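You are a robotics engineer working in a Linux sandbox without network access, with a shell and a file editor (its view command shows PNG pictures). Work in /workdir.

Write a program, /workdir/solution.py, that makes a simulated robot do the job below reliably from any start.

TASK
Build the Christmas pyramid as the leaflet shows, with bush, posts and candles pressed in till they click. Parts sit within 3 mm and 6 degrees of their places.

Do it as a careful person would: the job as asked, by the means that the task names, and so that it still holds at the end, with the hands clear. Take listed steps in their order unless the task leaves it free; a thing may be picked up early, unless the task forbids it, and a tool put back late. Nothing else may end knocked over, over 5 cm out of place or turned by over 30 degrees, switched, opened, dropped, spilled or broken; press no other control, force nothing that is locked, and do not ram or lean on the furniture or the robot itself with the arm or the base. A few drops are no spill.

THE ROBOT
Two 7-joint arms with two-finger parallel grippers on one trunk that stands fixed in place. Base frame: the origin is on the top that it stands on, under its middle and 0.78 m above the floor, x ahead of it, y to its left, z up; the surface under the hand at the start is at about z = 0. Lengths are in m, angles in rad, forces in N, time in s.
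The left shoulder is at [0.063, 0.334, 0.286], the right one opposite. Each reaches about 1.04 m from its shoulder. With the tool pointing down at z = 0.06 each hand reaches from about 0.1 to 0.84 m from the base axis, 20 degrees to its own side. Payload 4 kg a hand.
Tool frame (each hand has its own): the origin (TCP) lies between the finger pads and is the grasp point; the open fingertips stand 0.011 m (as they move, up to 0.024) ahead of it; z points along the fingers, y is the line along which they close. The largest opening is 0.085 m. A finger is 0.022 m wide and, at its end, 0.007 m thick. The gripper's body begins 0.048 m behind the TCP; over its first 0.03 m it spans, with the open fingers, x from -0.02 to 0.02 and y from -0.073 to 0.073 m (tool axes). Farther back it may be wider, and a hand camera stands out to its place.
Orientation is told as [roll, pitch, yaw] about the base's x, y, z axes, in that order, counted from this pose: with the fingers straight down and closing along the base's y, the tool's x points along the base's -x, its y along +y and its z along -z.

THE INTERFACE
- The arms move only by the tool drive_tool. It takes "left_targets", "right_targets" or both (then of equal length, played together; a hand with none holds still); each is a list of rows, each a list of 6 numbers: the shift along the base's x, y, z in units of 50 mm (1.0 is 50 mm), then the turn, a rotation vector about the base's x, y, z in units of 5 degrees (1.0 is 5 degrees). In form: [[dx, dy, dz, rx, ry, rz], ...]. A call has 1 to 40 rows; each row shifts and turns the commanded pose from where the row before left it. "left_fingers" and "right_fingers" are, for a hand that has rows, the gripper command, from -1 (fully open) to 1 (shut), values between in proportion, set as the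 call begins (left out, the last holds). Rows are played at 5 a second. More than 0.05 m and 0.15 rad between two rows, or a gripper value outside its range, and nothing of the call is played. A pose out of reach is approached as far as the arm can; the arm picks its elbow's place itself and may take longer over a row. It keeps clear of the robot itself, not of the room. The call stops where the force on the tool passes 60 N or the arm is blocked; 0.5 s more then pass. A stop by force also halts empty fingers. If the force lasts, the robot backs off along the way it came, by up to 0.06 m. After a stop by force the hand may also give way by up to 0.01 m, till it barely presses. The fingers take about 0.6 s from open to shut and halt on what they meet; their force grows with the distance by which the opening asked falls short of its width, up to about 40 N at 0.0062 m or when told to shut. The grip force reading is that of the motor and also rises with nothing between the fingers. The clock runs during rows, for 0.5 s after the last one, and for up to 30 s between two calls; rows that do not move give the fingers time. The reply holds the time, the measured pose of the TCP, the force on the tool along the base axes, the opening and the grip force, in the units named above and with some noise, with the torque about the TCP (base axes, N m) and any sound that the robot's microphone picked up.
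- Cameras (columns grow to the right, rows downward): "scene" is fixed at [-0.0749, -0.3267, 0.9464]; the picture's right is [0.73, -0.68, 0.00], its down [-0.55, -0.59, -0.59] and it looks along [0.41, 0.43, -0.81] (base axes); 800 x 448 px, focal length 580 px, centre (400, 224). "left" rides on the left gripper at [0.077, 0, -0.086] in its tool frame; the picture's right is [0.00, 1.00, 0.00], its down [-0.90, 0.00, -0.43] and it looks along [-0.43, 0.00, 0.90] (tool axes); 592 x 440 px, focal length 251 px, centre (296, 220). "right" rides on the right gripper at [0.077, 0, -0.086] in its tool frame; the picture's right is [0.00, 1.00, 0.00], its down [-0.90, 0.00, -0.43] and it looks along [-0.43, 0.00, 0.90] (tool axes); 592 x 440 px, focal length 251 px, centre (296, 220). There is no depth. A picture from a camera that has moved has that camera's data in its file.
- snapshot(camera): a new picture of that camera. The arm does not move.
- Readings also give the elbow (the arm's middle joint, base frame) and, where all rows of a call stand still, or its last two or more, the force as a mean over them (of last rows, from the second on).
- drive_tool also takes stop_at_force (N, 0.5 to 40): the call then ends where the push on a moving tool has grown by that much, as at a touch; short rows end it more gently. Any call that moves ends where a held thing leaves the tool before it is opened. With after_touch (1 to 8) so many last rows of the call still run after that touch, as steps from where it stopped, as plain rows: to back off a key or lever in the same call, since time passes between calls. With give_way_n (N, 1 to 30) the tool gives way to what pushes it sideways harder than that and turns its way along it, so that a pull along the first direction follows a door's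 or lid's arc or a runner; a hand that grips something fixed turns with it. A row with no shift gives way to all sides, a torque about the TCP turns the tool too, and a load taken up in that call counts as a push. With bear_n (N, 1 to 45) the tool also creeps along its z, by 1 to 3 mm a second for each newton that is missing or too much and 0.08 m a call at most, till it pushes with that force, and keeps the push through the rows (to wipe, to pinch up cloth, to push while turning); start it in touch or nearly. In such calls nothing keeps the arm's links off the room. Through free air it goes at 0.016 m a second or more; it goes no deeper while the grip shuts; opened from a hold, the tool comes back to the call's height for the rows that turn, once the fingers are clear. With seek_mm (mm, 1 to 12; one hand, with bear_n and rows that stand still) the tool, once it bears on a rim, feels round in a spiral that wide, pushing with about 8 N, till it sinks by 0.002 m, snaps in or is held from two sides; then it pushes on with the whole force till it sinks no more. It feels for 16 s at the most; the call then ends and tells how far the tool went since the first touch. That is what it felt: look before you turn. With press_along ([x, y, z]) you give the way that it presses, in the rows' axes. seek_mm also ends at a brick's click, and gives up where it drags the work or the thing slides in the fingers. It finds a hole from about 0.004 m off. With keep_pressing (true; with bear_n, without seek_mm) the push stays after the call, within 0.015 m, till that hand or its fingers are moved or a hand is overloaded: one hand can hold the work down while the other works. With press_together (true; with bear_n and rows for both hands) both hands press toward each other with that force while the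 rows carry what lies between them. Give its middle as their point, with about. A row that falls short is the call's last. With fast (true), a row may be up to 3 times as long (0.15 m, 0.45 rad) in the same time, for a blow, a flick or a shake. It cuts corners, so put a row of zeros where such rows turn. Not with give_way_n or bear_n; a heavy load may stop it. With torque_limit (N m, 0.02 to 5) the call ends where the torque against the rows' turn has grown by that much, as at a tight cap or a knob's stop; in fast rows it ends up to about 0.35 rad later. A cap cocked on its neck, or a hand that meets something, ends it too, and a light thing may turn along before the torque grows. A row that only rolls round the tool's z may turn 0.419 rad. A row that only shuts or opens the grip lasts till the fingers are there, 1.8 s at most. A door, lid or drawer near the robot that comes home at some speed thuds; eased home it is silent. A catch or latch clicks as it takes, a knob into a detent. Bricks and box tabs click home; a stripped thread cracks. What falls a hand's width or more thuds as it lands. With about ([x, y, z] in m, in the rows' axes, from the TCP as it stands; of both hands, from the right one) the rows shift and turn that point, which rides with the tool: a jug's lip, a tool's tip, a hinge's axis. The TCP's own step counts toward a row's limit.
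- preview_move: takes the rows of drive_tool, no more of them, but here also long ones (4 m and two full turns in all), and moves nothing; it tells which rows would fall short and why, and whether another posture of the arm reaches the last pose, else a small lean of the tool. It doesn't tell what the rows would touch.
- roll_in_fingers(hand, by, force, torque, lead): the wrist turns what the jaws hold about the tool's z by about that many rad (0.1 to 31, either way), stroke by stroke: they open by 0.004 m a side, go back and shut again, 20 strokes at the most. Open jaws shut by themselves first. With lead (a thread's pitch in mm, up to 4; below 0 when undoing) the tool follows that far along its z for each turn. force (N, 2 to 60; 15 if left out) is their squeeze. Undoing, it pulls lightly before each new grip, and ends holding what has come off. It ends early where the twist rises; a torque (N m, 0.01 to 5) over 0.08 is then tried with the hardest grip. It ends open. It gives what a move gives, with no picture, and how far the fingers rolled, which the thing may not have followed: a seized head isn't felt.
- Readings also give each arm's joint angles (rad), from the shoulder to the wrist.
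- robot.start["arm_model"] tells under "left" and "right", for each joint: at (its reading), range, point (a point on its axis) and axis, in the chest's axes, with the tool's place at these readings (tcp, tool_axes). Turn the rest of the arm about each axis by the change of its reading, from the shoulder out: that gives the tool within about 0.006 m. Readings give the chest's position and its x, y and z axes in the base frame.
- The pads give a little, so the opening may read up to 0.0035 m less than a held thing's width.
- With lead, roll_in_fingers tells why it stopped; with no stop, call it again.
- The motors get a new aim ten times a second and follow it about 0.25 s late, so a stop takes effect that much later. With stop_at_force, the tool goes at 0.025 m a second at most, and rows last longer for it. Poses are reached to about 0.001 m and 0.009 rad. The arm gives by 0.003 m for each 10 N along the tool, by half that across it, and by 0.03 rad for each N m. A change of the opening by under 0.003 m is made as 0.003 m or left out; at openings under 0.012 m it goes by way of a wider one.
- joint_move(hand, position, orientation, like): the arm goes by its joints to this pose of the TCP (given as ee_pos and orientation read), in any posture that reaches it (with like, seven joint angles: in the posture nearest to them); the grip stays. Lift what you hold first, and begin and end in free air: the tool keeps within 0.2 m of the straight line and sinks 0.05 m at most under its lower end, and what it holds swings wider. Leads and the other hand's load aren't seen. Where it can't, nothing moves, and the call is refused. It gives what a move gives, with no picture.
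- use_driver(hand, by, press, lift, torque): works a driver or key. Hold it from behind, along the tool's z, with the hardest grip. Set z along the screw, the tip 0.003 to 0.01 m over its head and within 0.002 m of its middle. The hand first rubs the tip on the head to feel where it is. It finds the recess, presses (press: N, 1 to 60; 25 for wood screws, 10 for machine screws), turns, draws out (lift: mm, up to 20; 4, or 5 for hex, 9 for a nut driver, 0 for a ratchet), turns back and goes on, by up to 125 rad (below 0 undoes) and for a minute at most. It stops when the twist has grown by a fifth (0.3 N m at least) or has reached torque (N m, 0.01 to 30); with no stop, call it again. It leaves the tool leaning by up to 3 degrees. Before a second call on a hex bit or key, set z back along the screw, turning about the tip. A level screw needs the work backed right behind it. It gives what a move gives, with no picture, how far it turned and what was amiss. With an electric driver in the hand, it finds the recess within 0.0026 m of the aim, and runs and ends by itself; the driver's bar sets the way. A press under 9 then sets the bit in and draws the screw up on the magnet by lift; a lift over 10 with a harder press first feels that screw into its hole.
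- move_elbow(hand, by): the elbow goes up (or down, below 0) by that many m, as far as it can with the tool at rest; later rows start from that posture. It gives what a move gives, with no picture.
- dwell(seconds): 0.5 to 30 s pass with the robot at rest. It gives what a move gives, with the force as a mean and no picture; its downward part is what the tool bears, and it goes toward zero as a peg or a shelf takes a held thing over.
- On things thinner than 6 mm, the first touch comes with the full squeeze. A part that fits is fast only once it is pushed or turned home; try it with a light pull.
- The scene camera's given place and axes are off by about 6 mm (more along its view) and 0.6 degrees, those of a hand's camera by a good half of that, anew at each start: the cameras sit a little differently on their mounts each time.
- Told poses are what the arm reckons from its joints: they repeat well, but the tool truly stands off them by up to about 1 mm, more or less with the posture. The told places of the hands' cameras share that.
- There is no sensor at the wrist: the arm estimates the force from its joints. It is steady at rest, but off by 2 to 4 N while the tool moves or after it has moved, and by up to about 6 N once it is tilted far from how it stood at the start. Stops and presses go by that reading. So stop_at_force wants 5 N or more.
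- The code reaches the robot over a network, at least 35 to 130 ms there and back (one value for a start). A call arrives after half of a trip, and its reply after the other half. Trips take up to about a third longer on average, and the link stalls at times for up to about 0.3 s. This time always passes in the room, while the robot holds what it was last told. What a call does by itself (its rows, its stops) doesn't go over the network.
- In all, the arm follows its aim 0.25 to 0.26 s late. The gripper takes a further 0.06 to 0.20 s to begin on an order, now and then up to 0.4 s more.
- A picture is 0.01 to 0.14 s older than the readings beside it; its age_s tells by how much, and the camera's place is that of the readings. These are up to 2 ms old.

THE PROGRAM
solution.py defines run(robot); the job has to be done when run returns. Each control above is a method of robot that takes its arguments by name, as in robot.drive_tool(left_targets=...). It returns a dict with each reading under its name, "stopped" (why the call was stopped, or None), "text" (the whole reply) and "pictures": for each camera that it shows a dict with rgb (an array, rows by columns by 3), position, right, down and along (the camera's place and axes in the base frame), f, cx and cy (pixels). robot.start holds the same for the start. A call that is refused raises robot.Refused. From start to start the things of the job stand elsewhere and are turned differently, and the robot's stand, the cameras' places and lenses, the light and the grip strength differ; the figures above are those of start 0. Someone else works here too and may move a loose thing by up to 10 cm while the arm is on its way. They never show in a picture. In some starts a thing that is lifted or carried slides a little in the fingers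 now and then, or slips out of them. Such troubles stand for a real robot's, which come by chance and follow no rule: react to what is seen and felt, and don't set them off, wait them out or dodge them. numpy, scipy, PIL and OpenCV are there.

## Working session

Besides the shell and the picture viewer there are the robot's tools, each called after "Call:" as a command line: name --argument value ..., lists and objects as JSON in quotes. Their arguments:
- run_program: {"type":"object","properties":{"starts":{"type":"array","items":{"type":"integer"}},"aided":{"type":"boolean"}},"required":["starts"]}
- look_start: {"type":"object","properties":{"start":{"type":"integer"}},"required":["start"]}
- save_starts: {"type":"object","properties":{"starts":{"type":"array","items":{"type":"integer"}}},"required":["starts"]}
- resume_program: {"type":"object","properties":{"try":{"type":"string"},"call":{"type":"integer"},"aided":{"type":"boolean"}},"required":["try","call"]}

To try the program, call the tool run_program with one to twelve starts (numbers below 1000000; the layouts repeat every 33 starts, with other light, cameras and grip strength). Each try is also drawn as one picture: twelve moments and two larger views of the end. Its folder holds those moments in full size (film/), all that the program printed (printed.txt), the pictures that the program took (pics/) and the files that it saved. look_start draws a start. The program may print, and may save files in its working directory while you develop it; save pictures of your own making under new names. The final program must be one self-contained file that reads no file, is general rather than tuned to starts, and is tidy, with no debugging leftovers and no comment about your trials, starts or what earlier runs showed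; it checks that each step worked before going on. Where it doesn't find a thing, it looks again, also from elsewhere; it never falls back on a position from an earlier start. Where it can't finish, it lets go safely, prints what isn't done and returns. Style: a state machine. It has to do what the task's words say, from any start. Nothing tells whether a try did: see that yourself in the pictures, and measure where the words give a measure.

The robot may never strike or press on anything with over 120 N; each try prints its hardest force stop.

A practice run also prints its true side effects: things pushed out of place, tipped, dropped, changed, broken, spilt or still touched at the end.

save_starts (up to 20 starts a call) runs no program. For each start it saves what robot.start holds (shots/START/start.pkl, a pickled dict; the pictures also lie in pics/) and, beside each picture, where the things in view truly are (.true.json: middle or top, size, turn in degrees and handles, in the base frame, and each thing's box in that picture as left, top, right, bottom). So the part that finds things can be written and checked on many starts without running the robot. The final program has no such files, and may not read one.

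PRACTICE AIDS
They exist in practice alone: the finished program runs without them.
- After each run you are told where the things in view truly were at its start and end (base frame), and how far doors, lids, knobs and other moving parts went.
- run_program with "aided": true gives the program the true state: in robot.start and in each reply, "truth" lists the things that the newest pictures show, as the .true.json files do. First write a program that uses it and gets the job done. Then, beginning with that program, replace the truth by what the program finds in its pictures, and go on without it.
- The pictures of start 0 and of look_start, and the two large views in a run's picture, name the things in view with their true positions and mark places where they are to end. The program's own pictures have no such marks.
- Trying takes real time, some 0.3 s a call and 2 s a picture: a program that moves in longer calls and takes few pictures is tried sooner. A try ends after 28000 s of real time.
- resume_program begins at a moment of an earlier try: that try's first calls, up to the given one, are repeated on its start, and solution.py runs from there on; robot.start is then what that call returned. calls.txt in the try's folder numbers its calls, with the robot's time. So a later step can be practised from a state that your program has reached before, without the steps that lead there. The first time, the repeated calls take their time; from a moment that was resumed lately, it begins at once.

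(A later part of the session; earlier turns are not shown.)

```bash
cd /workdir; ls; wc -l src/*; cat build.sh
```

```text
build.sh
data
dev
lg.sh
m.py
mont.py
pics
runs
shots
solution.py
src
start0
tab.py
v
   115 src/10_geometry.py
    86 src/20_arm.py
   162 src/30_shapes.py
    72 src/40_parts.py
    55 src/45_gripper.py
   195 src/50_vision.py
    28 src/55_calibrate.py
   148 src/58_search.py
   150 src/60_hand.py
   321 src/65_world.py
   290 src/70_plan.py
   178 src/75_measure.py
   531 src/80_job.py
  2331 total
#!/bin/bash
# build.sh            final program
# build.sh dev [stop after N fitted parts [extra.py]]     (resume finds its checkpoint by itself)
cd /workdir
if [ "$1" = dev ]; then
  cat src/*.py dev/harness.py $3 > solution.py
  echo "STOP=${2:-99}" >> solution.py
else cat src/*.py | grep -v '#dev$' > solution.py; fi
python3 -c "import ast;ast.parse(open('solution.py').read())" && wc -l solution.py
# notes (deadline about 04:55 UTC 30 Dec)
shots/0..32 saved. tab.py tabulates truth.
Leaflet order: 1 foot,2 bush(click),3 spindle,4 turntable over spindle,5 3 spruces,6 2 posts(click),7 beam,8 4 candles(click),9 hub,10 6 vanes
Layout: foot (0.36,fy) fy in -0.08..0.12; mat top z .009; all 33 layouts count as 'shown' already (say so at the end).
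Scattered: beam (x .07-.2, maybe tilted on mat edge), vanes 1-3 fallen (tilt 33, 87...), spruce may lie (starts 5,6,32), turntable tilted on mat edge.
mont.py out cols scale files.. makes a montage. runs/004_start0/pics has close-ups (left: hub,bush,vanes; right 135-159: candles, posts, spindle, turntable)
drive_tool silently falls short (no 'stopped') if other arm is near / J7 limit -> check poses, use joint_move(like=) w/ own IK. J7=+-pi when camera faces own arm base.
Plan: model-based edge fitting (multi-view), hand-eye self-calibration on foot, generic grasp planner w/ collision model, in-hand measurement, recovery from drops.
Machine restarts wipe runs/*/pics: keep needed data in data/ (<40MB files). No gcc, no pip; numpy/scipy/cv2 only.
Source is in src/*.py (concatenated by build.sh into solution.py); experiments in dev/
```

```bash
cd /workdir; cat src/10_geometry.py src/20_arm.py src/30_shapes.py src/40_parts.py src/45_gripper.py
```

```text
import enum
import functools
import heapq
import itertools
import math
import re
from dataclasses import dataclass, field, replace

import cv2
import numpy as np
from scipy import ndimage
from scipy.spatial.transform import Rotation

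MM = 0.001
DEG = math.pi / 180
X, Y, Z = np.eye(3)
HANDS = ("left", "right")
DOWN = np.diag([-1.0, 1.0, -1.0])


# ---------------------------------------------------------------- rigid motions

def unit(v):
    v = np.asarray(v, float)
    return v / np.maximum(np.linalg.norm(v, axis=-1, keepdims=True), 1e-12)


def wrap(angle, period=2 * math.pi):
    return (angle + period / 2) % period - period / 2


def turn(vector):
    """Rotation matrix of a rotation vector."""
    return cv2.Rodrigues(np.asarray(vector, float).reshape(3, 1))[0]


def rotvec(matrix):
    return Rotation.from_matrix(matrix[:3, :3]).as_rotvec()


def pose(position=(0, 0, 0), rotation=None):
    out = np.eye(4)
    out[:3, 3] = position
    if rotation is not None:
        out[:3, :3] = rotation
    return out


def inverse(t):
    return pose(-t[:3, :3].T @ t[:3, 3], t[:3, :3].T)


def carry(t, points):
    return np.asarray(points) @ t[:3, :3].T + t[:3, 3]


def shifted(t, by):
    return pose(t[:3, 3] + by, t[:3, :3])


def difference(a, b):
    """The shift and the rotation vector that take one pose to another."""
    return np.r_[b[:3, 3] - a[:3, 3], rotvec(b[:3, :3] @ a[:3, :3].T)]


def nudge(place, step, pivot):
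    """A pose moved by a shift and by a turn about a point."""
    rotation = turn(step[3:])
    return pose(pivot + step[:3] + rotation @ (place[:3, 3] - pivot), rotation @ place[:3, :3])


def between(a, b, share):
    return nudge(a, share * difference(a, b), a[:3, 3])


def gap(a, b):
    """Distance and angle from one pose to another."""
    cosine = (np.trace(b[:3, :3] @ a[:3, :3].T) - 1) / 2
    return float(np.linalg.norm(b[:3, 3] - a[:3, 3])), math.acos(min(1.0, max(-1.0, cosine)))


def swing(a, b):
    """The least rotation that takes direction a to direction b."""
    axis = np.cross(a, b)
    if np.linalg.norm(axis) < 1e-9:
        axis = 1e-12 * np.cross(a, X if abs(a[0]) < 0.9 else Y)
    return turn(axis / np.linalg.norm(axis) * math.atan2(np.linalg.norm(axis), np.dot(a, b)))


def yaw_of(t):
    return math.atan2(t[1, 0] - t[0, 1], t[0, 0] + t[1, 1])


def lean_of(t):
    return math.acos(min(1.0, max(-1.0, t[2, 2])))


def level(vector):
    return vector * np.array([1.0, 1.0, 0.0])


def spun_like(place, other):
    """A pose turned about its own z so as to come as near as it can to another's orientation."""
    return pose(place[:3, 3], swing(other[:3, 2], place[:3, 2]) @ other[:3, :3])


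def segment_distance(points, a, b):
    share = np.clip((points - a) @ (b - a) / ((b - a) @ (b - a)), 0, 1)
    return np.linalg.norm(points - a - np.outer(share, b - a), axis=1)


def tool_turn(yaw=0.0, pitch=0.0, roll=0.0):
    """Tool orientation; a positive pitch lifts the camera's side."""
    return turn(Z * yaw) @ turn(Y * pitch) @ turn(X * roll) @ DOWN


# ---------------------------------------------------------------- arm kinematics

def spin_z(a):
    c, s, zero = np.cos(a), np.sin(a), np.zeros_like(a)
    return np.stack([c, -s, zero, s, c, zero, zero, zero, zero + 1], -1).reshape(*np.shape(a), 3, 3)


def spin_y(a):
    c, s, zero = np.cos(a), np.sin(a), np.zeros_like(a)
    return np.stack([c, zero, s, zero, zero + 1, zero, -s, zero, c], -1).reshape(*np.shape(a), 3, 3)


class Kinematics:
    """An arm with a ball shoulder, an elbow and a ball wrist, sized from the robot's arm model."""

    SWIVELS = np.linspace(-1.2, 1.2, 13)

    def __init__(self, model, chest):
        now, points, axes = np.eye(4), [], []
        for at, point, axis in zip(model["at"], model["point"], model["axis"]):
            points.append(carry(now, point))
            axes.append(now[:3, :3] @ axis)
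            back = turn(-at * unit(axis))
            now = now @ pose(point - back @ point, back)
        tcp = carry(now, model["tcp"])
        self.sign = np.sign([a[1] + a[2] for a in axes])
        self.shoulder = np.array([points[0][0], points[0][1], points[1][2]]) + chest
        self.upper = points[3][2] - points[1][2]
        self.fore = points[5][2] - points[3][2]
        self.hand = tcp[2] - points[5][2]
        self.rest = now[:3, :3] @ np.array(model["tool_axes"]).T
        self.low, self.high = np.array(model["range"]).T

    def forward(self, joints):
        """Elbow, wrist and tool pose at these joint angles."""
        q = np.asarray(joints) * self.sign
        r = spin_z(q[0]) @ spin_y(q[1])
        elbow = self.shoulder + self.upper * r[:, 2]
        r = r @ spin_z(q[2]) @ spin_y(q[3])
        wrist = elbow + self.fore * r[:, 2]
        r = r @ spin_z(q[4]) @ spin_y(q[5]) @ spin_z(q[6])
        return elbow, wrist, pose(wrist + self.hand * r[:, 2], r @ self.rest)

    def postures(self, tool, swivels=SWIVELS):
        """Joint angles that reach a tool pose, and their costs (infinite beyond the limits)."""
        wrist = tool[:3, 3] - self.hand * tool[:3, 2]
        line = wrist - self.shoulder
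        span = np.linalg.norm(line)
        bend = (span ** 2 - self.upper ** 2 - self.fore ** 2) / (2 * self.upper * self.fore)
        if abs(bend) > 0.97:
            return np.zeros((1, 7)), np.array([np.inf])
        line = line / span
        rise = math.acos((self.upper ** 2 + span ** 2 - self.fore ** 2) / (2 * self.upper * span))
        up = unit(Z - line * line[2])
        swivel = np.tile(swivels, 4)
        back = np.repeat([1.0, 1.0, -1.0, -1.0], len(swivels))
        flip = np.repeat([1.0, -1.0, 1.0, -1.0], len(swivels))
        upper = math.cos(rise) * line + math.sin(rise) * (
            np.outer(np.cos(swivel), up) + np.outer(np.sin(swivel), np.cross(line, up)))
        q1 = np.arctan2(back * upper[:, 1], back * upper[:, 0])
        q2 = back * np.arccos(upper[:, 2])
        r = spin_z(q1) @ spin_y(q2)
        fore = np.einsum("nji,nj->ni", r, wrist - self.shoulder - self.upper * upper)
        q3 = np.arctan2(fore[:, 1], fore[:, 0])
        q4 = np.full_like(q1, math.acos(bend))
        r = (r @ spin_z(q3) @ spin_y(q4)).transpose(0, 2, 1) @ tool[:3, :3] @ self.rest.T
        q5 = np.arctan2(flip * r[:, 1, 2], flip * r[:, 0, 2])
        q6 = flip * np.arccos(np.clip(r[:, 2, 2], -1, 1))
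        q7 = np.arctan2(flip * r[:, 2, 1], -flip * r[:, 2, 0])
        q = np.stack([q1, q2, q3, q4, q5, q6, q7], 1) * self.sign
        room = np.minimum(q - self.low, self.high - q)
        room[:, 3] *= 3
        cost = (swivel ** 2 + 0.15 * q3 ** 2 + 0.1 * q5 ** 2 + 6 * np.maximum(0, 1 - q4) ** 2
                + 8 * (np.maximum(0, 0.5 - room) ** 2).sum(1) + 12 * np.maximum(0, 0.45 - abs(q6)) ** 2)
        return q, np.where(room.min(1) > 0.12, cost, np.inf)

    def best(self, tool):
        q, cost = self.postures(tool)
        return q[cost.argmin()], float(cost.min())

    def nearest(self, tool, joints):
        """The posture for a tool pose that lies next to these joint angles, if there is one."""
        q, cost = self.postures(tool)
        change = np.where(np.isfinite(cost), np.linalg.norm(q - joints, axis=1), np.inf)
        return q[change.argmin()] if change.min() < 1.8 else None

# ---------------------------------------------------------------- solids

SIDES = 16


def circle(count):
    angle = np.arange(count) * 2 * math.pi / count
    return np.stack([np.cos(angle), np.sin(angle), 0 * angle], 1)


def steps(length, spacing):
    count = max(1, round(length / spacing))
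    return (np.arange(count) + 0.5) / count


class Round:
    """A cylinder or cone along z, perhaps bored; sizes in mm."""

    def __init__(self, paint, z0, z1, r0, r1=None, bore=0.0, at=(0, 0), rims=(True, True)):
        self.paint, self.rims = paint, rims
        self.z0, self.z1, self.r0, self.bore = z0 * MM, z1 * MM, r0 * MM, bore * MM
        self.r1 = self.r0 if r1 is None else r1 * MM
        self.at = np.array([at[0], at[1], 0.0]) * MM
        self.slope = (self.r0 - self.r1) / (self.z1 - self.z0)

    def planes(self):
        side = circle(SIDES) + self.slope * Z
        reach = side @ self.at + self.r0 * math.cos(math.pi / SIDES) + self.slope * self.z0
        norm = math.hypot(1, self.slope)
        return np.r_[side / norm, [Z, -Z]], np.r_[reach / norm, self.z1, -self.z0]

    def edges(self, spacing):
        """Rows of point, tangent and the normals of the two faces that meet there."""
        for z, radius, face, drawn in ((self.z0, self.r0, -Z, self.rims[0]), (self.z1, self.r1, Z, self.rims[1])):
            for r, bored in ((radius, False), (self.bore, True)):
                if drawn and r > 1.2 * MM:
                    out = circle(int(np.clip(2 * math.pi * r / spacing, 10, 90)))
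                    flat = np.tile(face, (len(out), 1))
                    yield np.stack([self.at + z * Z + r * out, np.cross(Z, out), flat,
                                    flat if bored else unit(out + self.slope * Z)], 1)

    def flanks(self, spacing):
        """Rows of axis point, radius and slope, from which the outline is found for any eye."""
        share = steps(self.z1 - self.z0, spacing)
        return np.c_[self.at + np.outer(self.z0 + share * (self.z1 - self.z0), Z),
                     self.r0 + share * (self.r1 - self.r0), np.full(len(share), self.slope)]

    def skin(self, spacing):
        levels = np.linspace(0, 1, 2 + int((self.z1 - self.z0) / spacing))
        rings = [(self.z0 + s * (self.z1 - self.z0), self.r0 + s * (self.r1 - self.r0)) for s in levels]
        rings += [(self.z1, r) for r in np.arange(self.r1 - spacing, self.bore, -spacing)]
        return np.concatenate([self.at + z * Z + r * circle(6 + int(2 * math.pi * r / spacing)) for z, r in rings])


class Prism:
    """A convex outline (counterclockwise) drawn up along the z of a frame; sizes in mm."""

    def __init__(self, paint, outline, z0, z1, frame=None, hole=None):
        self.paint, self.z0, self.z1 = paint, z0 * MM, z1 * MM
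        self.frame = np.eye(4) if frame is None else frame
        self.outline = np.c_[np.array(outline) * MM, np.zeros(len(outline))]
        self.hole = None if hole is None else np.c_[np.array(hole) * MM, np.zeros(len(hole))]
        self.out = np.cross(unit(np.roll(self.outline, -1, 0) - self.outline), Z)

    def planes(self):
        normals = np.r_[self.out, [Z, -Z]] @ self.frame[:3, :3].T
        return normals, np.r_[(self.out * self.outline).sum(1), self.z1, -self.z0] + normals @ self.frame[:3, 3]

    def edges(self, spacing):
        lines = []
        for i, (a, b) in enumerate(zip(self.outline, np.roll(self.outline, -1, 0))):
            lines += [(a + self.z0 * Z, b + self.z0 * Z, -Z, self.out[i]),
                      (a + self.z1 * Z, b + self.z1 * Z, Z, self.out[i])]
            if self.z1 - self.z0 > 4 * MM:
                lines.append((a + self.z0 * Z, a + self.z1 * Z, self.out[i - 1], self.out[i]))
        if self.hole is not None:
            lines += [(a + self.z1 * Z, b + self.z1 * Z, Z, Z) for a, b in zip(self.hole, np.roll(self.hole, -1, 0))]
        for a, b, n1, n2 in lines:
            points = carry(self.frame, a + np.outer(steps(np.linalg.norm(b - a), spacing), b - a))
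            rest = np.array([unit(b - a), n1, n2]) @ self.frame[:3, :3].T
            yield np.concatenate([points[:, None], np.tile(rest, (len(points), 1, 1))], 1)

    def flanks(self, spacing):
        return np.zeros((0, 5))

    def skin(self, spacing):
        middle = self.outline.mean(0)
        rim = np.concatenate([np.linspace(a, b, 1 + int(np.linalg.norm(b - a) / spacing), endpoint=False)
                              for a, b in zip(self.outline, np.roll(self.outline, -1, 0))])
        levels = np.linspace(self.z0, self.z1, 2 + int((self.z1 - self.z0) / spacing))
        inner = middle + (rim[::2] - middle) * 0.4 + self.z1 * Z
        return carry(self.frame, np.concatenate([rim + z * Z for z in levels] + [inner]))


def turned(paint, profile):
    """The smooth run of cones through these heights and radii."""
    return [Round(paint, z0, z1, r0, r1, rims=(False, False)) for (z0, r0), (z1, r1) in itertools.pairwise(profile)]


def rect(x0, x1, y0, y1):
    return [(x0, y0), (x1, y0), (x1, y1), (x0, y1)]


class Shape:
    """A rigid thing made of convex solids."""

    def __init__(self, solids, spacing=2.0, paint=None):
        self.solids, spacing = solids, spacing * MM
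        edges = [(e, s.paint) for s in solids for e in s.edges(spacing)]
        flanks = [(s.flanks(spacing), s.paint) for s in solids]
        self.edges = np.concatenate([e for e, _ in edges])
        self.flanks = np.concatenate([f for f, _ in flanks])
        self.paints = np.array([p for rows, p in edges + flanks + flanks for _ in rows])
        self.palette, counts = np.unique(self.paints, return_counts=True)
        self.main_paint = paint or self.palette[counts.argmax()]
        planes = [s.planes() for s in solids]
        self.normals = np.concatenate([n for n, _ in planes])
        self.reaches = np.concatenate([r for _, r in planes])
        self.firsts = np.cumsum([0] + [len(r) for _, r in planes[:-1]])
        self.skin, self.sparse = (np.concatenate([s.skin(pitch) for s in solids]) for pitch in (5 * MM, 20 * MM))
        self.middle = (self.skin.min(0) + self.skin.max(0)) / 2
        self.radius = np.linalg.norm(self.skin - self.middle, axis=1).max()

    def distance(self, points):
        """A lower bound of each point's distance from the shape; negative inside."""
        return np.maximum.reduceat(points @ self.normals.T - self.reaches, self.firsts, 1).min(1)

    def hides(self, points, eye):
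        """Whether the shape stands between each point and the eye."""
        ray = eye - points
        depth = self.reaches - 0.15 * MM - points @ self.normals.T
        rate = ray @ self.normals.T
        cross = depth / np.where(abs(rate) < 1e-12, 1e-12, rate)
        enter = np.maximum.reduceat(np.where(rate < -1e-12, cross, 0), self.firsts, 1)
        leave = np.minimum.reduceat(np.where(rate < -1e-12, 1, cross), self.firsts, 1)
        return (np.maximum(enter, 0) < np.minimum(leave, 1)).any(1)

    def contour(self, eye):
        """Edge points that an eye sees, with tangents, outward directions (zero on creases) and paints."""
        point, tangent, n1, n2 = self.edges.transpose(1, 0, 2)
        front1, front2 = ((eye - point) * n1).sum(1) > 0, ((eye - point) * n2).sum(1) > 0
        points, tangents, seen = [point], [tangent], [front1 | front2]
        outward = [(n1 + n2) * (front1 != front2)[:, None]]
        axis, radius, slope = self.flanks[:, :3], self.flanks[:, 3], self.flanks[:, 4]
        look = eye - axis
        cosine = (radius - slope * look[:, 2]) / np.maximum(np.hypot(look[:, 0], look[:, 1]), 1e-9)
        for side in (-1, 1):
            angle = np.arctan2(look[:, 1], look[:, 0]) + side * np.arccos(np.clip(cosine, -1, 1))
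            out = np.stack([np.cos(angle), np.sin(angle), 0 * angle], 1)
            points.append(axis + radius[:, None] * out)
            tangents.append(unit(Z - slope[:, None] * out))
            outward.append(out + slope[:, None] * Z)
            seen.append(abs(cosine) < 1)
        points, keep = np.concatenate(points), np.flatnonzero(np.concatenate(seen))
        keep = keep[~self.hides(points[keep], eye)]
        return points[keep], np.concatenate(tangents)[keep], np.concatenate(outward)[keep], self.paints[keep]


def middles(bodies):
    """The middles of some bodies; a body is a shape with its pose."""
    return np.array([place[:3, :3] @ shape.middle + place[:3, 3] for shape, place in bodies]).reshape(-1, 3)

# ---------------------------------------------------------------- the kit (sizes in mm, origin under the middle)

MAT_TOP = 9 * MM
POST_SOCKETS = [(0, 68), (0, -68)]
CANDLE_CUPS = [(69.4, 54.2), (69.4, -54.2), (-69.4, 54.2), (-69.4, -54.2)]
SPRUCE_RINGS = [tuple(36 * c[:2]) for c in circle(3)]
VANE_SOCKETS = [pose(20 * MM * c, turn(Z * k * 60 * DEG)) for k, c in enumerate(circle(6))]
BLADE_FRAME = pose((0, 0, 19.3 * MM), turn(X * 30 * DEG))
BLADE = [(29.8, 11.2), (88, 21.2), (93.7, 19.7), (98, 15.7), (100, 10.5)]


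@dataclass(eq=False)
class Kind:
    name: str
    shape: Shape
    count: int
    folds: int                  # turns about z that look alike; 0 for a round thing
    rests: tuple = ((0, 0),)    # roll and pitch in degrees at which it can lie on a level top
    held_rests: int = 0         # how many of the first rests need a stand

    @property
    def spare_rests(self):
        return self.rests[self.held_rests:][:2 - self.held_rests]

    def turns(self, round_steps=24):
        count = self.folds or round_steps
        return [pose(rotation=turn(Z * k * 2 * math.pi / count)) for k in range(count)]


FOOT = Kind("foot", Shape(
    [Round("brass", 0, 5.7, 110, rims=(False, True)), Round("dark", 5.7, 20, 108, 105, rims=(False, True)),
     Round("dark", 20, 28, 14.5, bore=10.1)]
    + [Round("wood", 20, 30, 11.6, bore=4.9, at=at) for at in POST_SOCKETS]
    + [Round("brass", 20, 31, 9.6, bore=6.9, at=at) for at in CANDLE_CUPS]
    + [Round("brass", 20, 22, 11.5, 16.5, at=at, rims=(False, True)) for at in CANDLE_CUPS], 2.5, "dark"), 1, 2)
BUSH = Kind("bush", Shape([Round("brass", 0, 23, 9.9, bore=3.8)], 1.5), 1, 0, ((0, 0), (0, 90)))
SPINDLE = Kind("spindle", Shape([Round("steel", 0, 152.5, 3.55), Round("steel", 22, 25, 9),
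                                 Round("steel", 152.5, 176, 2.4)], 1.5), 1, 0, ((0, 0), (0, 92.5)), 1)
TURNTABLE = Kind("turntable", Shape(
    [Round("white", 0, 6, 52), Round("wood", 6, 28, 10, bore=3.9)]
    + [Round("wood", 6, 12, 12.5, bore=9.2, at=at) for at in SPRUCE_RINGS], 2, "white"), 1, 3)
SPRUCE = Kind("spruce", Shape([Round("dark", 0, 13, 8.4), Round("green", 13, 26, 12.6, 8.3),
                               Round("green", 26, 39, 11.2, 5.6), Round("green", 39, 58, 8.3, 0.6)], 1.5),
              3, 0, ((0, 0), (0, 97)))
POST = Kind("post", Shape(
    [Round("wood", 0, 10, 4.6), Round("wood", 10, 12.8, 8.35, rims=(True, False)), Round("red", 12.8, 16.3, 8.6)]
    + turned("wood", [(16.3, 8.35), (23.5, 6.5), (31, 8.2), (50, 7.4), (92, 7.4), (111.5, 8.1), (117, 6.5), (124.9, 8.35)])
    + [Round("red", 124.9, 128.4, 8.6), Round("wood", 128.4, 131.6, 8.35, rims=(False, True)),
       Round("wood", 131.6, 147, 3.2)]), 2, 0, ((0, 0), (0, 90)), 1)
BEAM = Kind("beam", Shape([Prism("dark", rect(-85, 85, -13, 13), 0, 11)]
                          + [Round("dark", 10, 11, r, at=(x, 0), rims=(False, True))
                             for x, r in ((-68, 3.8), (0, 4.5), (68, 3.8))]), 1, 2)
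CANDLE = Kind("candle", Shape([Round("red", 0, 62.5, 6.6), Round("red", 62.5, 70, 6.6, 1.5, rims=(False, False))], 1.5),
              4, 0, ((0, 0), (0, 90)))
HUB = Kind("hub", Shape(
    [Round("red", 0, 6, 29), Round("red", 6, 36, 8.6, bore=3.0)]
    + [Prism("red", rect(-7.4, 7.4, -6.4, 6.4), 6, 18, frame, rect(-5.3, 5.3, -4.25, 4.25)) for frame in VANE_SOCKETS],
    1.5), 1, 6)
VANE = Kind("vane", Shape(
    [Prism("wood", rect(-5, 5, -3.9, 3.9), 0, 13), Prism("wood", rect(-5, 35.7, -3.95, 3.95), 13, 24.1),
     Prism("wood", [(x, -y) for x, y in BLADE] + BLADE[::-1], -0.7, 0.7, BLADE_FRAME)],
    1.5), 6, 1, ((0, 2.5), (-32, 11), (-50, 4), (-68, 0), (-87, -8), (150, 0)), 1)
VANE_HOLDER = Kind("vane holder", Shape([Prism("wood", rect(-8.2, 8.2, -7.4, 7.4), 0, 12, None, rect(-5.2, 5.2, -4.2, 4.2))],
                                        1.5), 6, 2)
STANDS = {SPINDLE: Round("wood", 0, 16, 12), POST: Round("wood", 0, 9, 12), CANDLE: Round("wood", 0, 7, 11.6)}


@functools.cache
def stood(kind):
    """A slim part together with the stand that it comes in."""
    return Kind(kind.name, Shape(kind.shape.solids + [STANDS[kind]], 2, kind.shape.main_paint), kind.count, 0)

# ---------------------------------------------------------------- the hand (tool frame)

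LENS = pose((0.0768, 0.0, -0.0858), np.array([[0, -0.9026, -0.4305], [1, 0, 0], [0, -0.4305, 0.9026]]))
WIDEST = 0.085
SIDEWAYS = pose(rotation=np.array([Y, Z, X]).T)


def fingertip(opening):
    """How far the fingertips stand ahead of the TCP."""
    return math.sqrt(0.0565 ** 2 - (opening / 2 - 0.005) ** 2) - 0.0322


def bar(a, b, radius):
    """The outline of a link between two pivots."""
    along = unit(np.subtract(b, a)) * radius
    side = np.array([-along[1], along[0]])
    corners = [(-1, -0.5), (-0.5, -1), (0.5, -1), (1, -0.5), (1, 0.5), (0.5, 1), (-0.5, 1), (-1, 0.5)]
    return [(b if u > 0 else a) + u * along + v * side for u, v in corners]


@functools.cache
def hand_solids(half):
    """The fingers, the body and the camera, with the pads `half` mm from the middle."""
    tip = fingertip(2 * half * MM) / MM
    bend = math.acos((half - 5) / 56.5) - math.acos(37.5 / 56.5) - 0.13
    crank = (30.6 + 31.8 * math.cos(bend), -83.1 + 31.8 * math.sin(bend))
    outer, inner = (half + 25.7, tip - 51), (half + 7.8, tip - 44.6)
    fingers = []
    for frame in (SIDEWAYS, pose(rotation=turn(Z * math.pi)) @ SIDEWAYS):
        fingers += [Prism("pad", rect(half, half + 7.5, tip - 38, tip), -11, 11, frame),
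                    Prism("pad", [(half + 7, tip - 48), outer, (half + 12, tip - 24), (half + 7, tip - 18)], -8, 8, frame),
                    Prism("pad", bar(crank, outer, 7), -13.5, 13.5, frame),
                    Prism("pad", bar((12.7, -76.6), inner, 6), -19.5, 19.5, frame)]
    body = [Prism("pad", rect(-20, 20, -38, 38), -80, -62), Prism("pad", rect(-31, 31, -40, 40), -100, -78),
            Round("pad", -145, -100, 40), Round("pad", -240, -145, 48), Round("pad", -350, -240, 60)]
    camera = [Prism("pad", rect(-22, 22, -16, 16), -27, 3, LENS), Prism("pad", rect(30, 70, -10, 10), -125, -100),
              Prism("pad", rect(-58, -25, -20, 20), -118, -74)]
    return fingers, body, camera


@functools.cache
def hand_shape(half):
    return Shape(sum(hand_solids(half), []), 8)


def half_mm(opening):
    return round(min(opening, WIDEST) / (2 * MM))


@functools.cache
def jaws_shape(half):
    """The part of the hand that its own camera sees."""
    fingers, body, _ = hand_solids(half)
    return Shape(fingers + body[:2], 8)
```

```bash
cd /workdir; cat src/50_vision.py src/55_calibrate.py src/58_search.py
```

```text
# ---------------------------------------------------------------- pictures

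def sample(image, points):
    """The image's values at an array of (column, row) places, interpolated."""
    flat = np.ascontiguousarray(points, np.float32).reshape(len(points), -1, 2)
    values = cv2.remap(image, flat, None, cv2.INTER_LINEAR, borderMode=cv2.BORDER_REPLICATE)
    return values.reshape(*points.shape[:-1], *image.shape[2:])


# Ranges of log(red / green), log(green / blue) and log(brightness) for each paint.
PAINTS = {
    "mat": ((-0.10, 0.02), (0.15, 0.27), (3.3, 5.2)),
    "dark": ((0.27, 0.55), (0.12, 0.42), (3.0, 4.8)),
    "wood": ((0.17, 0.32), (0.32, 0.50), (4.2, 5.6)),
    "white": ((0.0, 0.18), (0.02, 0.20), (4.9, 5.6)),
    "steel": ((0.05, 0.22), (0.0, 0.30), (3.5, 5.6)),
    "brass": ((0.0, 0.36), (0.62, 2.0), (2.8, 5.6)),
    "green": ((-0.9, -0.28), (0.3, 0.8), (2.8, 4.8)),
    "red": ((0.62, 2.5), (0.0, 0.5), (2.8, 5.2)),
}
FOOT_TONE = (0.365, 0.27)
HEADINGS = 8


def tones(rgb):
    level = np.log(rgb + np.float32(4))
    return np.stack([level[..., 0] - level[..., 1], level[..., 1] - level[..., 2],
                     np.log(rgb.mean(-1, dtype=np.float32) + 4)], -1)


def in_sight(points, eye, bodies):
    """Which of the points no body hides from an eye."""
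    seen = np.ones(len(points), bool)
    if len(points) and len(bodies):
        middle = points.mean(0)
        reach = np.linalg.norm(points - middle, axis=1).max()
        for (shape, place), aside in zip(bodies, segment_distance(middles(bodies), eye, middle)):
            if aside < shape.radius + reach:
                back = inverse(place)
                seen[seen] = ~shape.hides(carry(back, points[seen]), carry(back, eye))
    return seen


class Mount:
    """Where a hand's camera truly sits relative to its told place, and its colour cast."""

    def __init__(self):
        self.error = np.eye(4)
        self.cast = np.zeros(3, np.float32)
        self.known = False


class View:
    """One picture of a hand's camera; `passing` are the bodies that stood about only while it was taken."""

    TINTS = np.array([[1 / 3, 1 / 3, 1 / 3], [1.3, -1.3, 0], [0.6, 0.6, -1.2]], np.float32)

    def __init__(self, picture, mount, opening, passing=()):
        self.rgb, self.mount, self.passing = np.asarray(picture["rgb"]), mount, passing
        u, _, vt = np.linalg.svd(np.array([picture["right"], picture["down"], picture["along"]]).T)
        self.told = pose(picture["position"], u @ vt)
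        self.focal, self.centre = picture["f"], np.array([picture["cx"], picture["cy"]]) - 0.5
        self.tints = (32 * cv2.GaussianBlur(self.rgb.astype(np.float32), (0, 0), 0.6) @ self.TINTS.T).astype(np.int16)
        self.free = self.clear_of_hand(opening)

    @property
    def camera(self):
        return self.told @ self.mount.error

    def clear_of_hand(self, opening):
        mask = np.ones(self.rgb.shape[:2], np.uint8)
        for solid in jaws_shape(half_mm(opening)).solids:
            seen = carry(inverse(LENS @ self.mount.error), solid.skin(8 * MM))
            seen = seen[seen[:, 2] > 0.01]
            hull = cv2.convexHull((self.centre + self.focal * seen[:, :2] / seen[:, 2:]).round().astype(np.int32))
            cv2.fillConvexPoly(mask, hull, 0)
        mask[[0, -1]] = mask[:, [0, -1]] = 0
        return cv2.erode(mask, np.ones((5, 5), np.uint8))

    def project(self, points):
        seen = carry(inverse(self.camera), points)
        depth = seen[..., 2:]
        return np.where(depth > 0.01, self.centre + self.focal * seen[..., :2] / np.maximum(depth, 0.01), -9.0)

    def lookup(self, image, pixels):
        """The nearest values of an image; its border stands for all that lies outside."""
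        columns = np.clip(pixels[..., 0] + 0.5, 0, image.shape[1] - 1).astype(np.intp)
        rows = np.clip(pixels[..., 1] + 0.5, 0, image.shape[0] - 1).astype(np.intp)
        return image[rows, columns]

    def shows(self, points):
        return self.lookup(self.free, self.project(points)) > 0

    def likeness(self, paint, rgb):
        """How well colours agree with a paint, from 0 to 1."""
        low, high = np.array(PAINTS[paint], np.float32).T
        tone = tones(rgb) - self.mount.cast
        off = np.maximum(0, np.maximum(low - tone, tone - high)) / np.float32([0.04, 0.05, 0.15])
        return np.exp(-0.5 * (off ** 2).sum(-1))

    def evidence(self, paint):
        """For each heading, a half-size map of how near an edge of that heading lies beside this paint."""
        tints = self.tints / np.float32(32)
        dx, dy = (cv2.Sobel(tints, -1, *order, scale=1 / 8) for order in ((1, 0), (0, 1)))
        xx, xy, yy = (cv2.blur(np.einsum("ijk,ijk->ij", a, b), (3, 3)) for a, b in ((dx, dx), (dx, dy), (dy, dy)))
        power = np.hypot(xx - yy, 2 * xy) * 100 / np.maximum(tints[..., 0], 25)
        painted = self.likeness(paint, cv2.blur(self.rgb, (2, 2)))
        strength = power / (power + 4.0 ** 2) * (0.15 + 0.85 * cv2.dilate(painted, np.ones((5, 5))))
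        heading, maps = np.arctan2(2 * xy, xx - yy), []
        for k in range(HEADINGS):
            level = strength * np.maximum(0, np.cos(heading - k * 2 * math.pi / HEADINGS)) ** 2
            level = cv2.GaussianBlur(cv2.dilate(level, np.ones((3, 3))), (0, 0), 1.0)
            maps.append(np.where(self.free > 0, level, 0.35)[::2, ::2])
        maps = np.pad(np.array(maps)[:, 1:-1, 1:-1], ((0, 0), (1, 1), (1, 1)), constant_values=0.35)
        return (255 * maps).astype(np.uint8)

    def contour(self, shape, place, others=()):
        """The part of a shape's contour that this picture shows, in the shape's own frame."""
        eye = self.camera[:3, 3]
        rows = shape.contour(carry(inverse(place), eye))
        points = carry(place, rows[0])
        keep = self.shows(points)
        keep[keep] = in_sight(points[keep], eye, [*others, *(body for body in self.passing if body[0] is not shape)])
        return [r[keep] for r in rows]

    def across(self, points, tangents):
        """Pixels of edge points, the edges' normals in the picture, and the pixels that a metre of edge covers."""
        pixels = self.project(points)
        along = (self.project(points + 1e-4 * tangents) - pixels) / 1e-4
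        length = np.linalg.norm(along, axis=1)
        return pixels, np.c_[along[:, 1], -along[:, 0]] / np.maximum(length, 1e-9)[:, None], length

    def edges_near(self, pixels, normals, reach):
        """Offsets and strengths (0 to 1) of the picture's edges along each normal."""
        offsets = np.arange(-reach - 1.5, reach + 1.6, 0.5)
        line = pixels[:, None] + offsets[:, None] * normals[:, None]
        side = np.c_[-normals[:, 1], normals[:, 0]][:, None]
        before, level, after = (sample(self.tints, line + k * side) / np.float32(32) for k in (-1, 0, 1))
        level = (before + level + after) / 3
        scale = np.sqrt(np.maximum(level[:, 1:-1, 0], 25) / 100)
        change = np.linalg.norm(level[:, 2:] - level[:, :-2], axis=2) / scale
        sideways = np.linalg.norm(after - before, axis=2)[:, 1:-1] / (2 * scale)
        low, top, high = change[:, :-2], change[:, 1:-1], change[:, 2:]
        peak = (top > low) & (top >= high) & (sideways[:, 1:-1] < 0.6 * top)
        exact = offsets[2:-2] + 0.25 * (high - low) / np.maximum(2 * top - low - high, 1e-6)
        return exact, np.where(peak, top ** 2 / (top ** 2 + 5.0 ** 2), 0)

    def match(self, points, tangents, slack):
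        """For each edge point: its offset from the likeliest edge, a weight, and the offset's gradient in space."""
        pixels, normals, length = self.across(points, tangents)
        offsets, strengths = self.edges_near(pixels, normals, math.ceil(2.5 * slack))
        likely = strengths * np.exp(-0.5 * (np.minimum(abs(offsets), 50) / slack) ** 2)
        rows, best = np.arange(len(points)), likely.argmax(1)
        camera = self.camera
        seen = carry(inverse(camera), points)
        gradient = self.focal / seen[:, 2:] * np.c_[normals, -(normals * seen[:, :2]).sum(1) / seen[:, 2]]
        share = np.minimum(1, length * MM)
        return np.clip(offsets[rows, best], -50, 50), likely[rows, best], share, gradient @ camera[:3, :3].T


@dataclass
class Fit:
    place: np.ndarray
    score: float
    count: float


def refine(shape, start, views, spread, others=(), slacks=(3, 2.5, 2, 1.5, 1.2, 1, 0.8, 0.8), axes=None, pivot=None):
    """Fits a shape's pose to the edges in the views.

    spread: how far the pose may be from the start, as three shifts and three turns along `axes`.
    """
    pivot = shape.middle if pivot is None else pivot
    frame = np.kron(np.eye(2), np.eye(3) if axes is None else axes)
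    prior = frame @ np.diag(1 / np.asarray(spread, float) ** 2) @ frame.T
    place, score, count = start, 0.0, 0.0
    for index, slack in enumerate(slacks):
        if index % 3 == 0:
            contours = [v.contour(shape, place, others) for v in views]
        centre = carry(place, pivot)
        off = np.r_[centre - carry(start, pivot), rotvec(place @ inverse(start))]
        normal, right, score, count = prior.copy(), -prior @ off, 0.0, 0.0
        for view, (points, tangents, _, _) in zip(views, contours):
            if len(points) < 6:
                continue
            points = carry(place, points)
            offset, likely, share, gradient = view.match(points, tangents @ place[:3, :3].T, slack)
            rows = np.c_[gradient, np.cross(points - centre, gradient)]
            weight = likely * share / max(1.0, share.sum() / 150)
            normal += rows.T @ (rows * weight[:, None])
            right += rows.T @ (offset * weight)
            score, count = score + likely @ share, count + share.sum()
        place = nudge(place, np.linalg.solve(normal, right), centre)
    return Fit(place, score / max(count, 10.0), count)


def calibrate(mount, views, shape, start):
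    """Fits a camera's mount together with the pose of a thing on the mat that it saw from several sides."""
    place, size = start, 12 + 6 * len(views)
    start = pose((*start[:2, 3], MAT_TOP), turn(Z * yaw_of(start)))
    spread = np.r_[[6 * MM] * 3, [0.6 * DEG] * 3, 20 * MM, 20 * MM, 0.4 * MM, 0.2 * DEG, 0.2 * DEG, 10 * DEG,
                   np.tile([0.3 * MM] * 3 + [0.0005] * 3, len(views))]
    sway = np.zeros((len(views), 6))
    for slack in (7, 6, 5, 4, 4, 3, 3, 2, 2, 1.5, 1.5, 1, 1, 1, 0.8, 0.8, 0.8):
        off = np.r_[mount.error[:3, 3], rotvec(mount.error), place[:3, 3] - start[:3, 3],
                    rotvec(place @ inverse(start)), sway.ravel()]
        normal, right = np.diag(1 / spread ** 2), -off / spread ** 2
        for i, view in enumerate(views):
            seen = nudge(place, sway[i], place[:3, 3])
            points, tangents, _, _ = view.contour(shape, seen)
            points, camera = carry(seen, points), view.camera
            offset, likely, share, gradient = view.match(points, tangents @ seen[:3, :3].T, slack)
            rows = np.zeros((len(points), size))
            rows[:, :3] = -gradient @ camera[:3, :3]
            rows[:, 3:6] = -np.cross(points - camera[:3, 3], gradient) @ camera[:3, :3]
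            rows[:, 6:12] = rows[:, 12 + 6 * i:18 + 6 * i] = np.c_[gradient, np.cross(points - place[:3, 3], gradient)]
            normal += rows.T @ (rows * (likely * share)[:, None])
            right += rows.T @ (offset * likely * share)
        step = np.linalg.solve(normal, right)
        mount.error = mount.error @ pose(step[:3], turn(step[3:6]))
        place, sway = nudge(place, step[6:12], place[:3, 3]), sway + step[12:].reshape(-1, 6)
    return place


# ---------------------------------------------------------------- finding parts

TILE = 0.048
SHIFTS = np.array([(x, y, 0) for x in np.arange(-22, 23, 4) for y in np.arange(-22, 23, 4)], np.float32) * MM


def laid(shape, rotation, spot):
    """The pose of a shape turned this way, with its middle over a spot and its lowest point on it."""
    height = (shape.skin @ rotation[2]).min()
    return pose(spot - (rotation @ shape.middle) * (1, 1, 0) - height * Z, rotation)


def rest_turn(yaw, roll, pitch):
    return turn(Z * yaw) @ turn(Y * pitch * DEG) @ turn(X * roll * DEG)


@functools.cache
def lies(kind):
    """Each way in which a part can lie at the origin, finely enough for a first match."""
    out = []
    for roll, pitch in kind.rests:
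        upright = (roll, pitch) == (0, 0)
        span = 2 * math.pi / (max(kind.folds, 1) if upright else 1)
        count = 1 if upright and not kind.folds else math.ceil(span * min(kind.shape.radius, 0.09) / (7 * MM))
        out += [laid(kind.shape, rest_turn(span * k / count, roll, pitch), np.zeros(3)) for k in range(count)]
    return np.array(out)


@functools.cache
def sketch(shape, direction):
    """A few contour points, with tangents and paints, as seen from about this direction."""
    look = unit(direction)
    points, tangents, _, paints = shape.contour(shape.middle + 0.3 * look)
    length = np.cumsum(np.linalg.norm(np.cross(tangents, look), axis=1))
    picks = np.searchsorted(length, steps(40, 1) * length[-1])
    return points[picks], tangents[picks], np.searchsorted(shape.palette, paints[picks])


def tile_scores(kind, view, maps, spot):
    """How well the picture's edges agree with each lie at each shift round a spot."""
    places, camera = lies(kind), view.camera
    turns, origins = places[:, :3, :3], places[:, :3, 3] + spot
    looks = unit(np.einsum("hji,hj->hi", turns, camera[:3, 3] - origins) - kind.shape.middle)
    points, tangents, paints = map(np.array, zip(*(sketch(kind.shape, tuple(d)) for d in (4 * looks).round())))
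    seen = (points @ turns.transpose(0, 2, 1) + (origins - camera[:3, 3])[:, None]) @ camera[:3, :3]
    along = tangents @ turns.transpose(0, 2, 1) @ camera[:3, :3]
    along = along[..., :2] - seen[..., :2] * along[..., 2:] / np.maximum(seen[..., 2:], 0.01)
    heading = (np.arctan2(along[..., 0], -along[..., 1]) * HEADINGS / math.pi).round().astype(np.int32) % HEADINGS
    x, y, z = (seen[..., k, None].astype(np.float32) + (SHIFTS @ camera[:3, k]).astype(np.float32) for k in range(3))
    scale = np.float32(view.focal / 2) / np.maximum(z, np.float32(0.01))
    height, width = maps.shape[2:]
    columns = np.clip(x * scale + np.float32(view.centre[0] / 2 + 0.5), 0, width - 1).astype(np.int32)
    rows = np.clip(y * scale + np.float32(view.centre[1] / 2 + 0.5), 0, height - 1).astype(np.int32)
    layer = ((paints * HEADINGS + heading) * height).astype(np.int32)
    return maps.take((layer[..., None] + rows) * width + columns).mean(1, dtype=np.float32) / 255


def painted(shape, place, views, others=()):
    """How well the colours on a shape's visible skin agree with its paints."""
    found = [np.zeros(0)]
    for view in views:
        points, _, outward, paints = view.contour(shape, place, others)
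        rim = outward.any(1)
        pixels = view.project(carry(place, points[rim]))
        inward = unit(pixels - view.project(carry(place, points[rim] + 1e-4 * outward[rim])))
        colours = view.lookup(view.rgb, pixels + 2 * inward)
        found += [view.likeness(paint, colours[paints[rim] == paint]) for paint in shape.palette]
    found = np.concatenate(found)
    return float(found.sum() / max(len(found), 10))


def nearest_views(views, point, count):
    return sorted((v for v in views if v.shows(point)), key=lambda v: np.linalg.norm(v.camera[:3, 3] - point))[:count]


def locate(kind, start, views, world, others=()):
    """Fits a loose part from a rough pose; it counts as lying level where that fits as well."""
    shape, slacks = kind.shape, (4, 3, 3, 2, 2, 1.5, 1.2, 1, 0.8)
    fit = refine(shape, start, views, [6 * MM] * 3 + [12 * DEG] * 3, others, slacks)
    sunk = -world.height(shape, fit.place)
    if sunk > 1.5 * MM:
        raised = shifted(fit.place, (sunk - 0.5 * MM) * Z)
        fit = refine(shape, raised, views, [3 * MM, 3 * MM, 0.2 * MM] + [3 * DEG] * 3, others, slacks[3:])
    if (0, 0) in kind.rests and lean_of(fit.place) < 20 * DEG:
        spot = carry(fit.place, shape.middle)
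        upright = pose((*spot[:2], world.floor(spot, kind)), swing(fit.place[:3, 2], Z) @ fit.place[:3, :3])
        level = refine(shape, upright, views, [4 * MM, 4 * MM, 0.7 * MM, 0.1 * DEG, 0.1 * DEG, 6 * DEG], others, slacks[3:])
        if level.score > fit.score - 0.02:
            fit = level
    fit.score *= 0.5 + 0.5 * min(1.0, painted(shape, fit.place, views, others) / 0.7)
    return fit


def overlap(shape, place, other, where):
    """Whether two shapes would stand in each other."""
    if np.linalg.norm(carry(place, shape.middle) - carry(where, other.middle)) > shape.radius + other.radius:
        return False
    points = carry(inverse(where) @ place, shape.skin[::3])
    return (other.distance(points) < 2 * MM).mean() > 0.25


def search(kind, views, box, world, others=(), count=1):
    """The best fits for a kind of part within a box (x0, x1, y0, y1) on the table, best first."""
    shape, maps, guesses = kind.shape, {}, []
    for x, y in itertools.product(np.arange(box[0] + TILE / 2, box[1] + TILE / 2, TILE),
                                  np.arange(box[2] + TILE / 2, box[3] + TILE / 2, TILE)):
        spot = np.array([x, y, np.mean([world.floor((x + dx, y + dy), kind) for dx, dy, _ in SHIFTS[::13]])])
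        near = nearest_views(views, spot + 0.015 * Z, 3)
        probes = spot + np.concatenate([1.5 * SHIFTS + z * Z for z in (0.008, 0.024)])
        if not near or np.mean([v.likeness(shape.main_paint, v.lookup(v.rgb, v.project(probes))) for v in near], 0).max() < 0.6:
            continue
        for view in near:
            if view not in maps:
                maps[view] = np.array([view.evidence(paint) for paint in shape.palette])
        scores = np.mean([tile_scores(kind, view, maps[view], spot) for view in near], 0)
        for lie in np.argsort(-scores.max(1))[:3]:
            guesses.append((scores[lie].max(), shifted(lies(kind)[lie], spot + SHIFTS[scores[lie].argmax()])))
    fits, tried = [], 0
    for score, place in sorted(guesses, key=lambda guess: -guess[0]):
        if score < 0.3 or tried >= 12 + 9 * count:
            break
        if not any(overlap(shape, place, *other) for other in others):
            fits.append(locate(kind, place, nearest_views(views, carry(place, shape.middle), 4), world, others))
            tried += 1
    best = []
    for fit in sorted(fits, key=lambda fit: -fit.score):
        if not any(overlap(shape, fit.place, *other) for other in [*others, *((shape, b.place) for b in best)]):
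            best.append(fit)
    return best


def find_mat(views, foot):
    """The mat under the foot, as a shape and its pose."""
    cell, size = 3 * MM, 400
    grid = foot[:3, 3] + cell * np.stack(np.broadcast_arrays(*(np.ogrid[:size, :size]), size / 2), -1) - cell * size / 2
    votes, counts = np.zeros((2, size, size))
    for view in views:
        shown = view.shows(grid)
        votes += shown * view.likeness("mat", view.lookup(view.rgb, view.project(grid)))
        counts += shown
    green = cv2.morphologyEx((votes > 0.55 * np.maximum(counts, 1)).astype(np.uint8), cv2.MORPH_OPEN, np.ones((7, 7)))
    labels, _ = ndimage.label(green | (np.linalg.norm(grid - foot[:3, 3], axis=2) < 0.14))
    points = grid[labels == labels[size // 2, size // 2]][:, :2]
    (x, y), (length, width), angle = cv2.minAreaRect((points / MM).astype(np.float32))
    slab = Shape([Prism("mat", rect(-length / 2, length / 2, -width / 2, width / 2), -20, 0)], 50)
    return slab, pose((x * MM, y * MM, MAT_TOP), turn(Z * angle * DEG))
```

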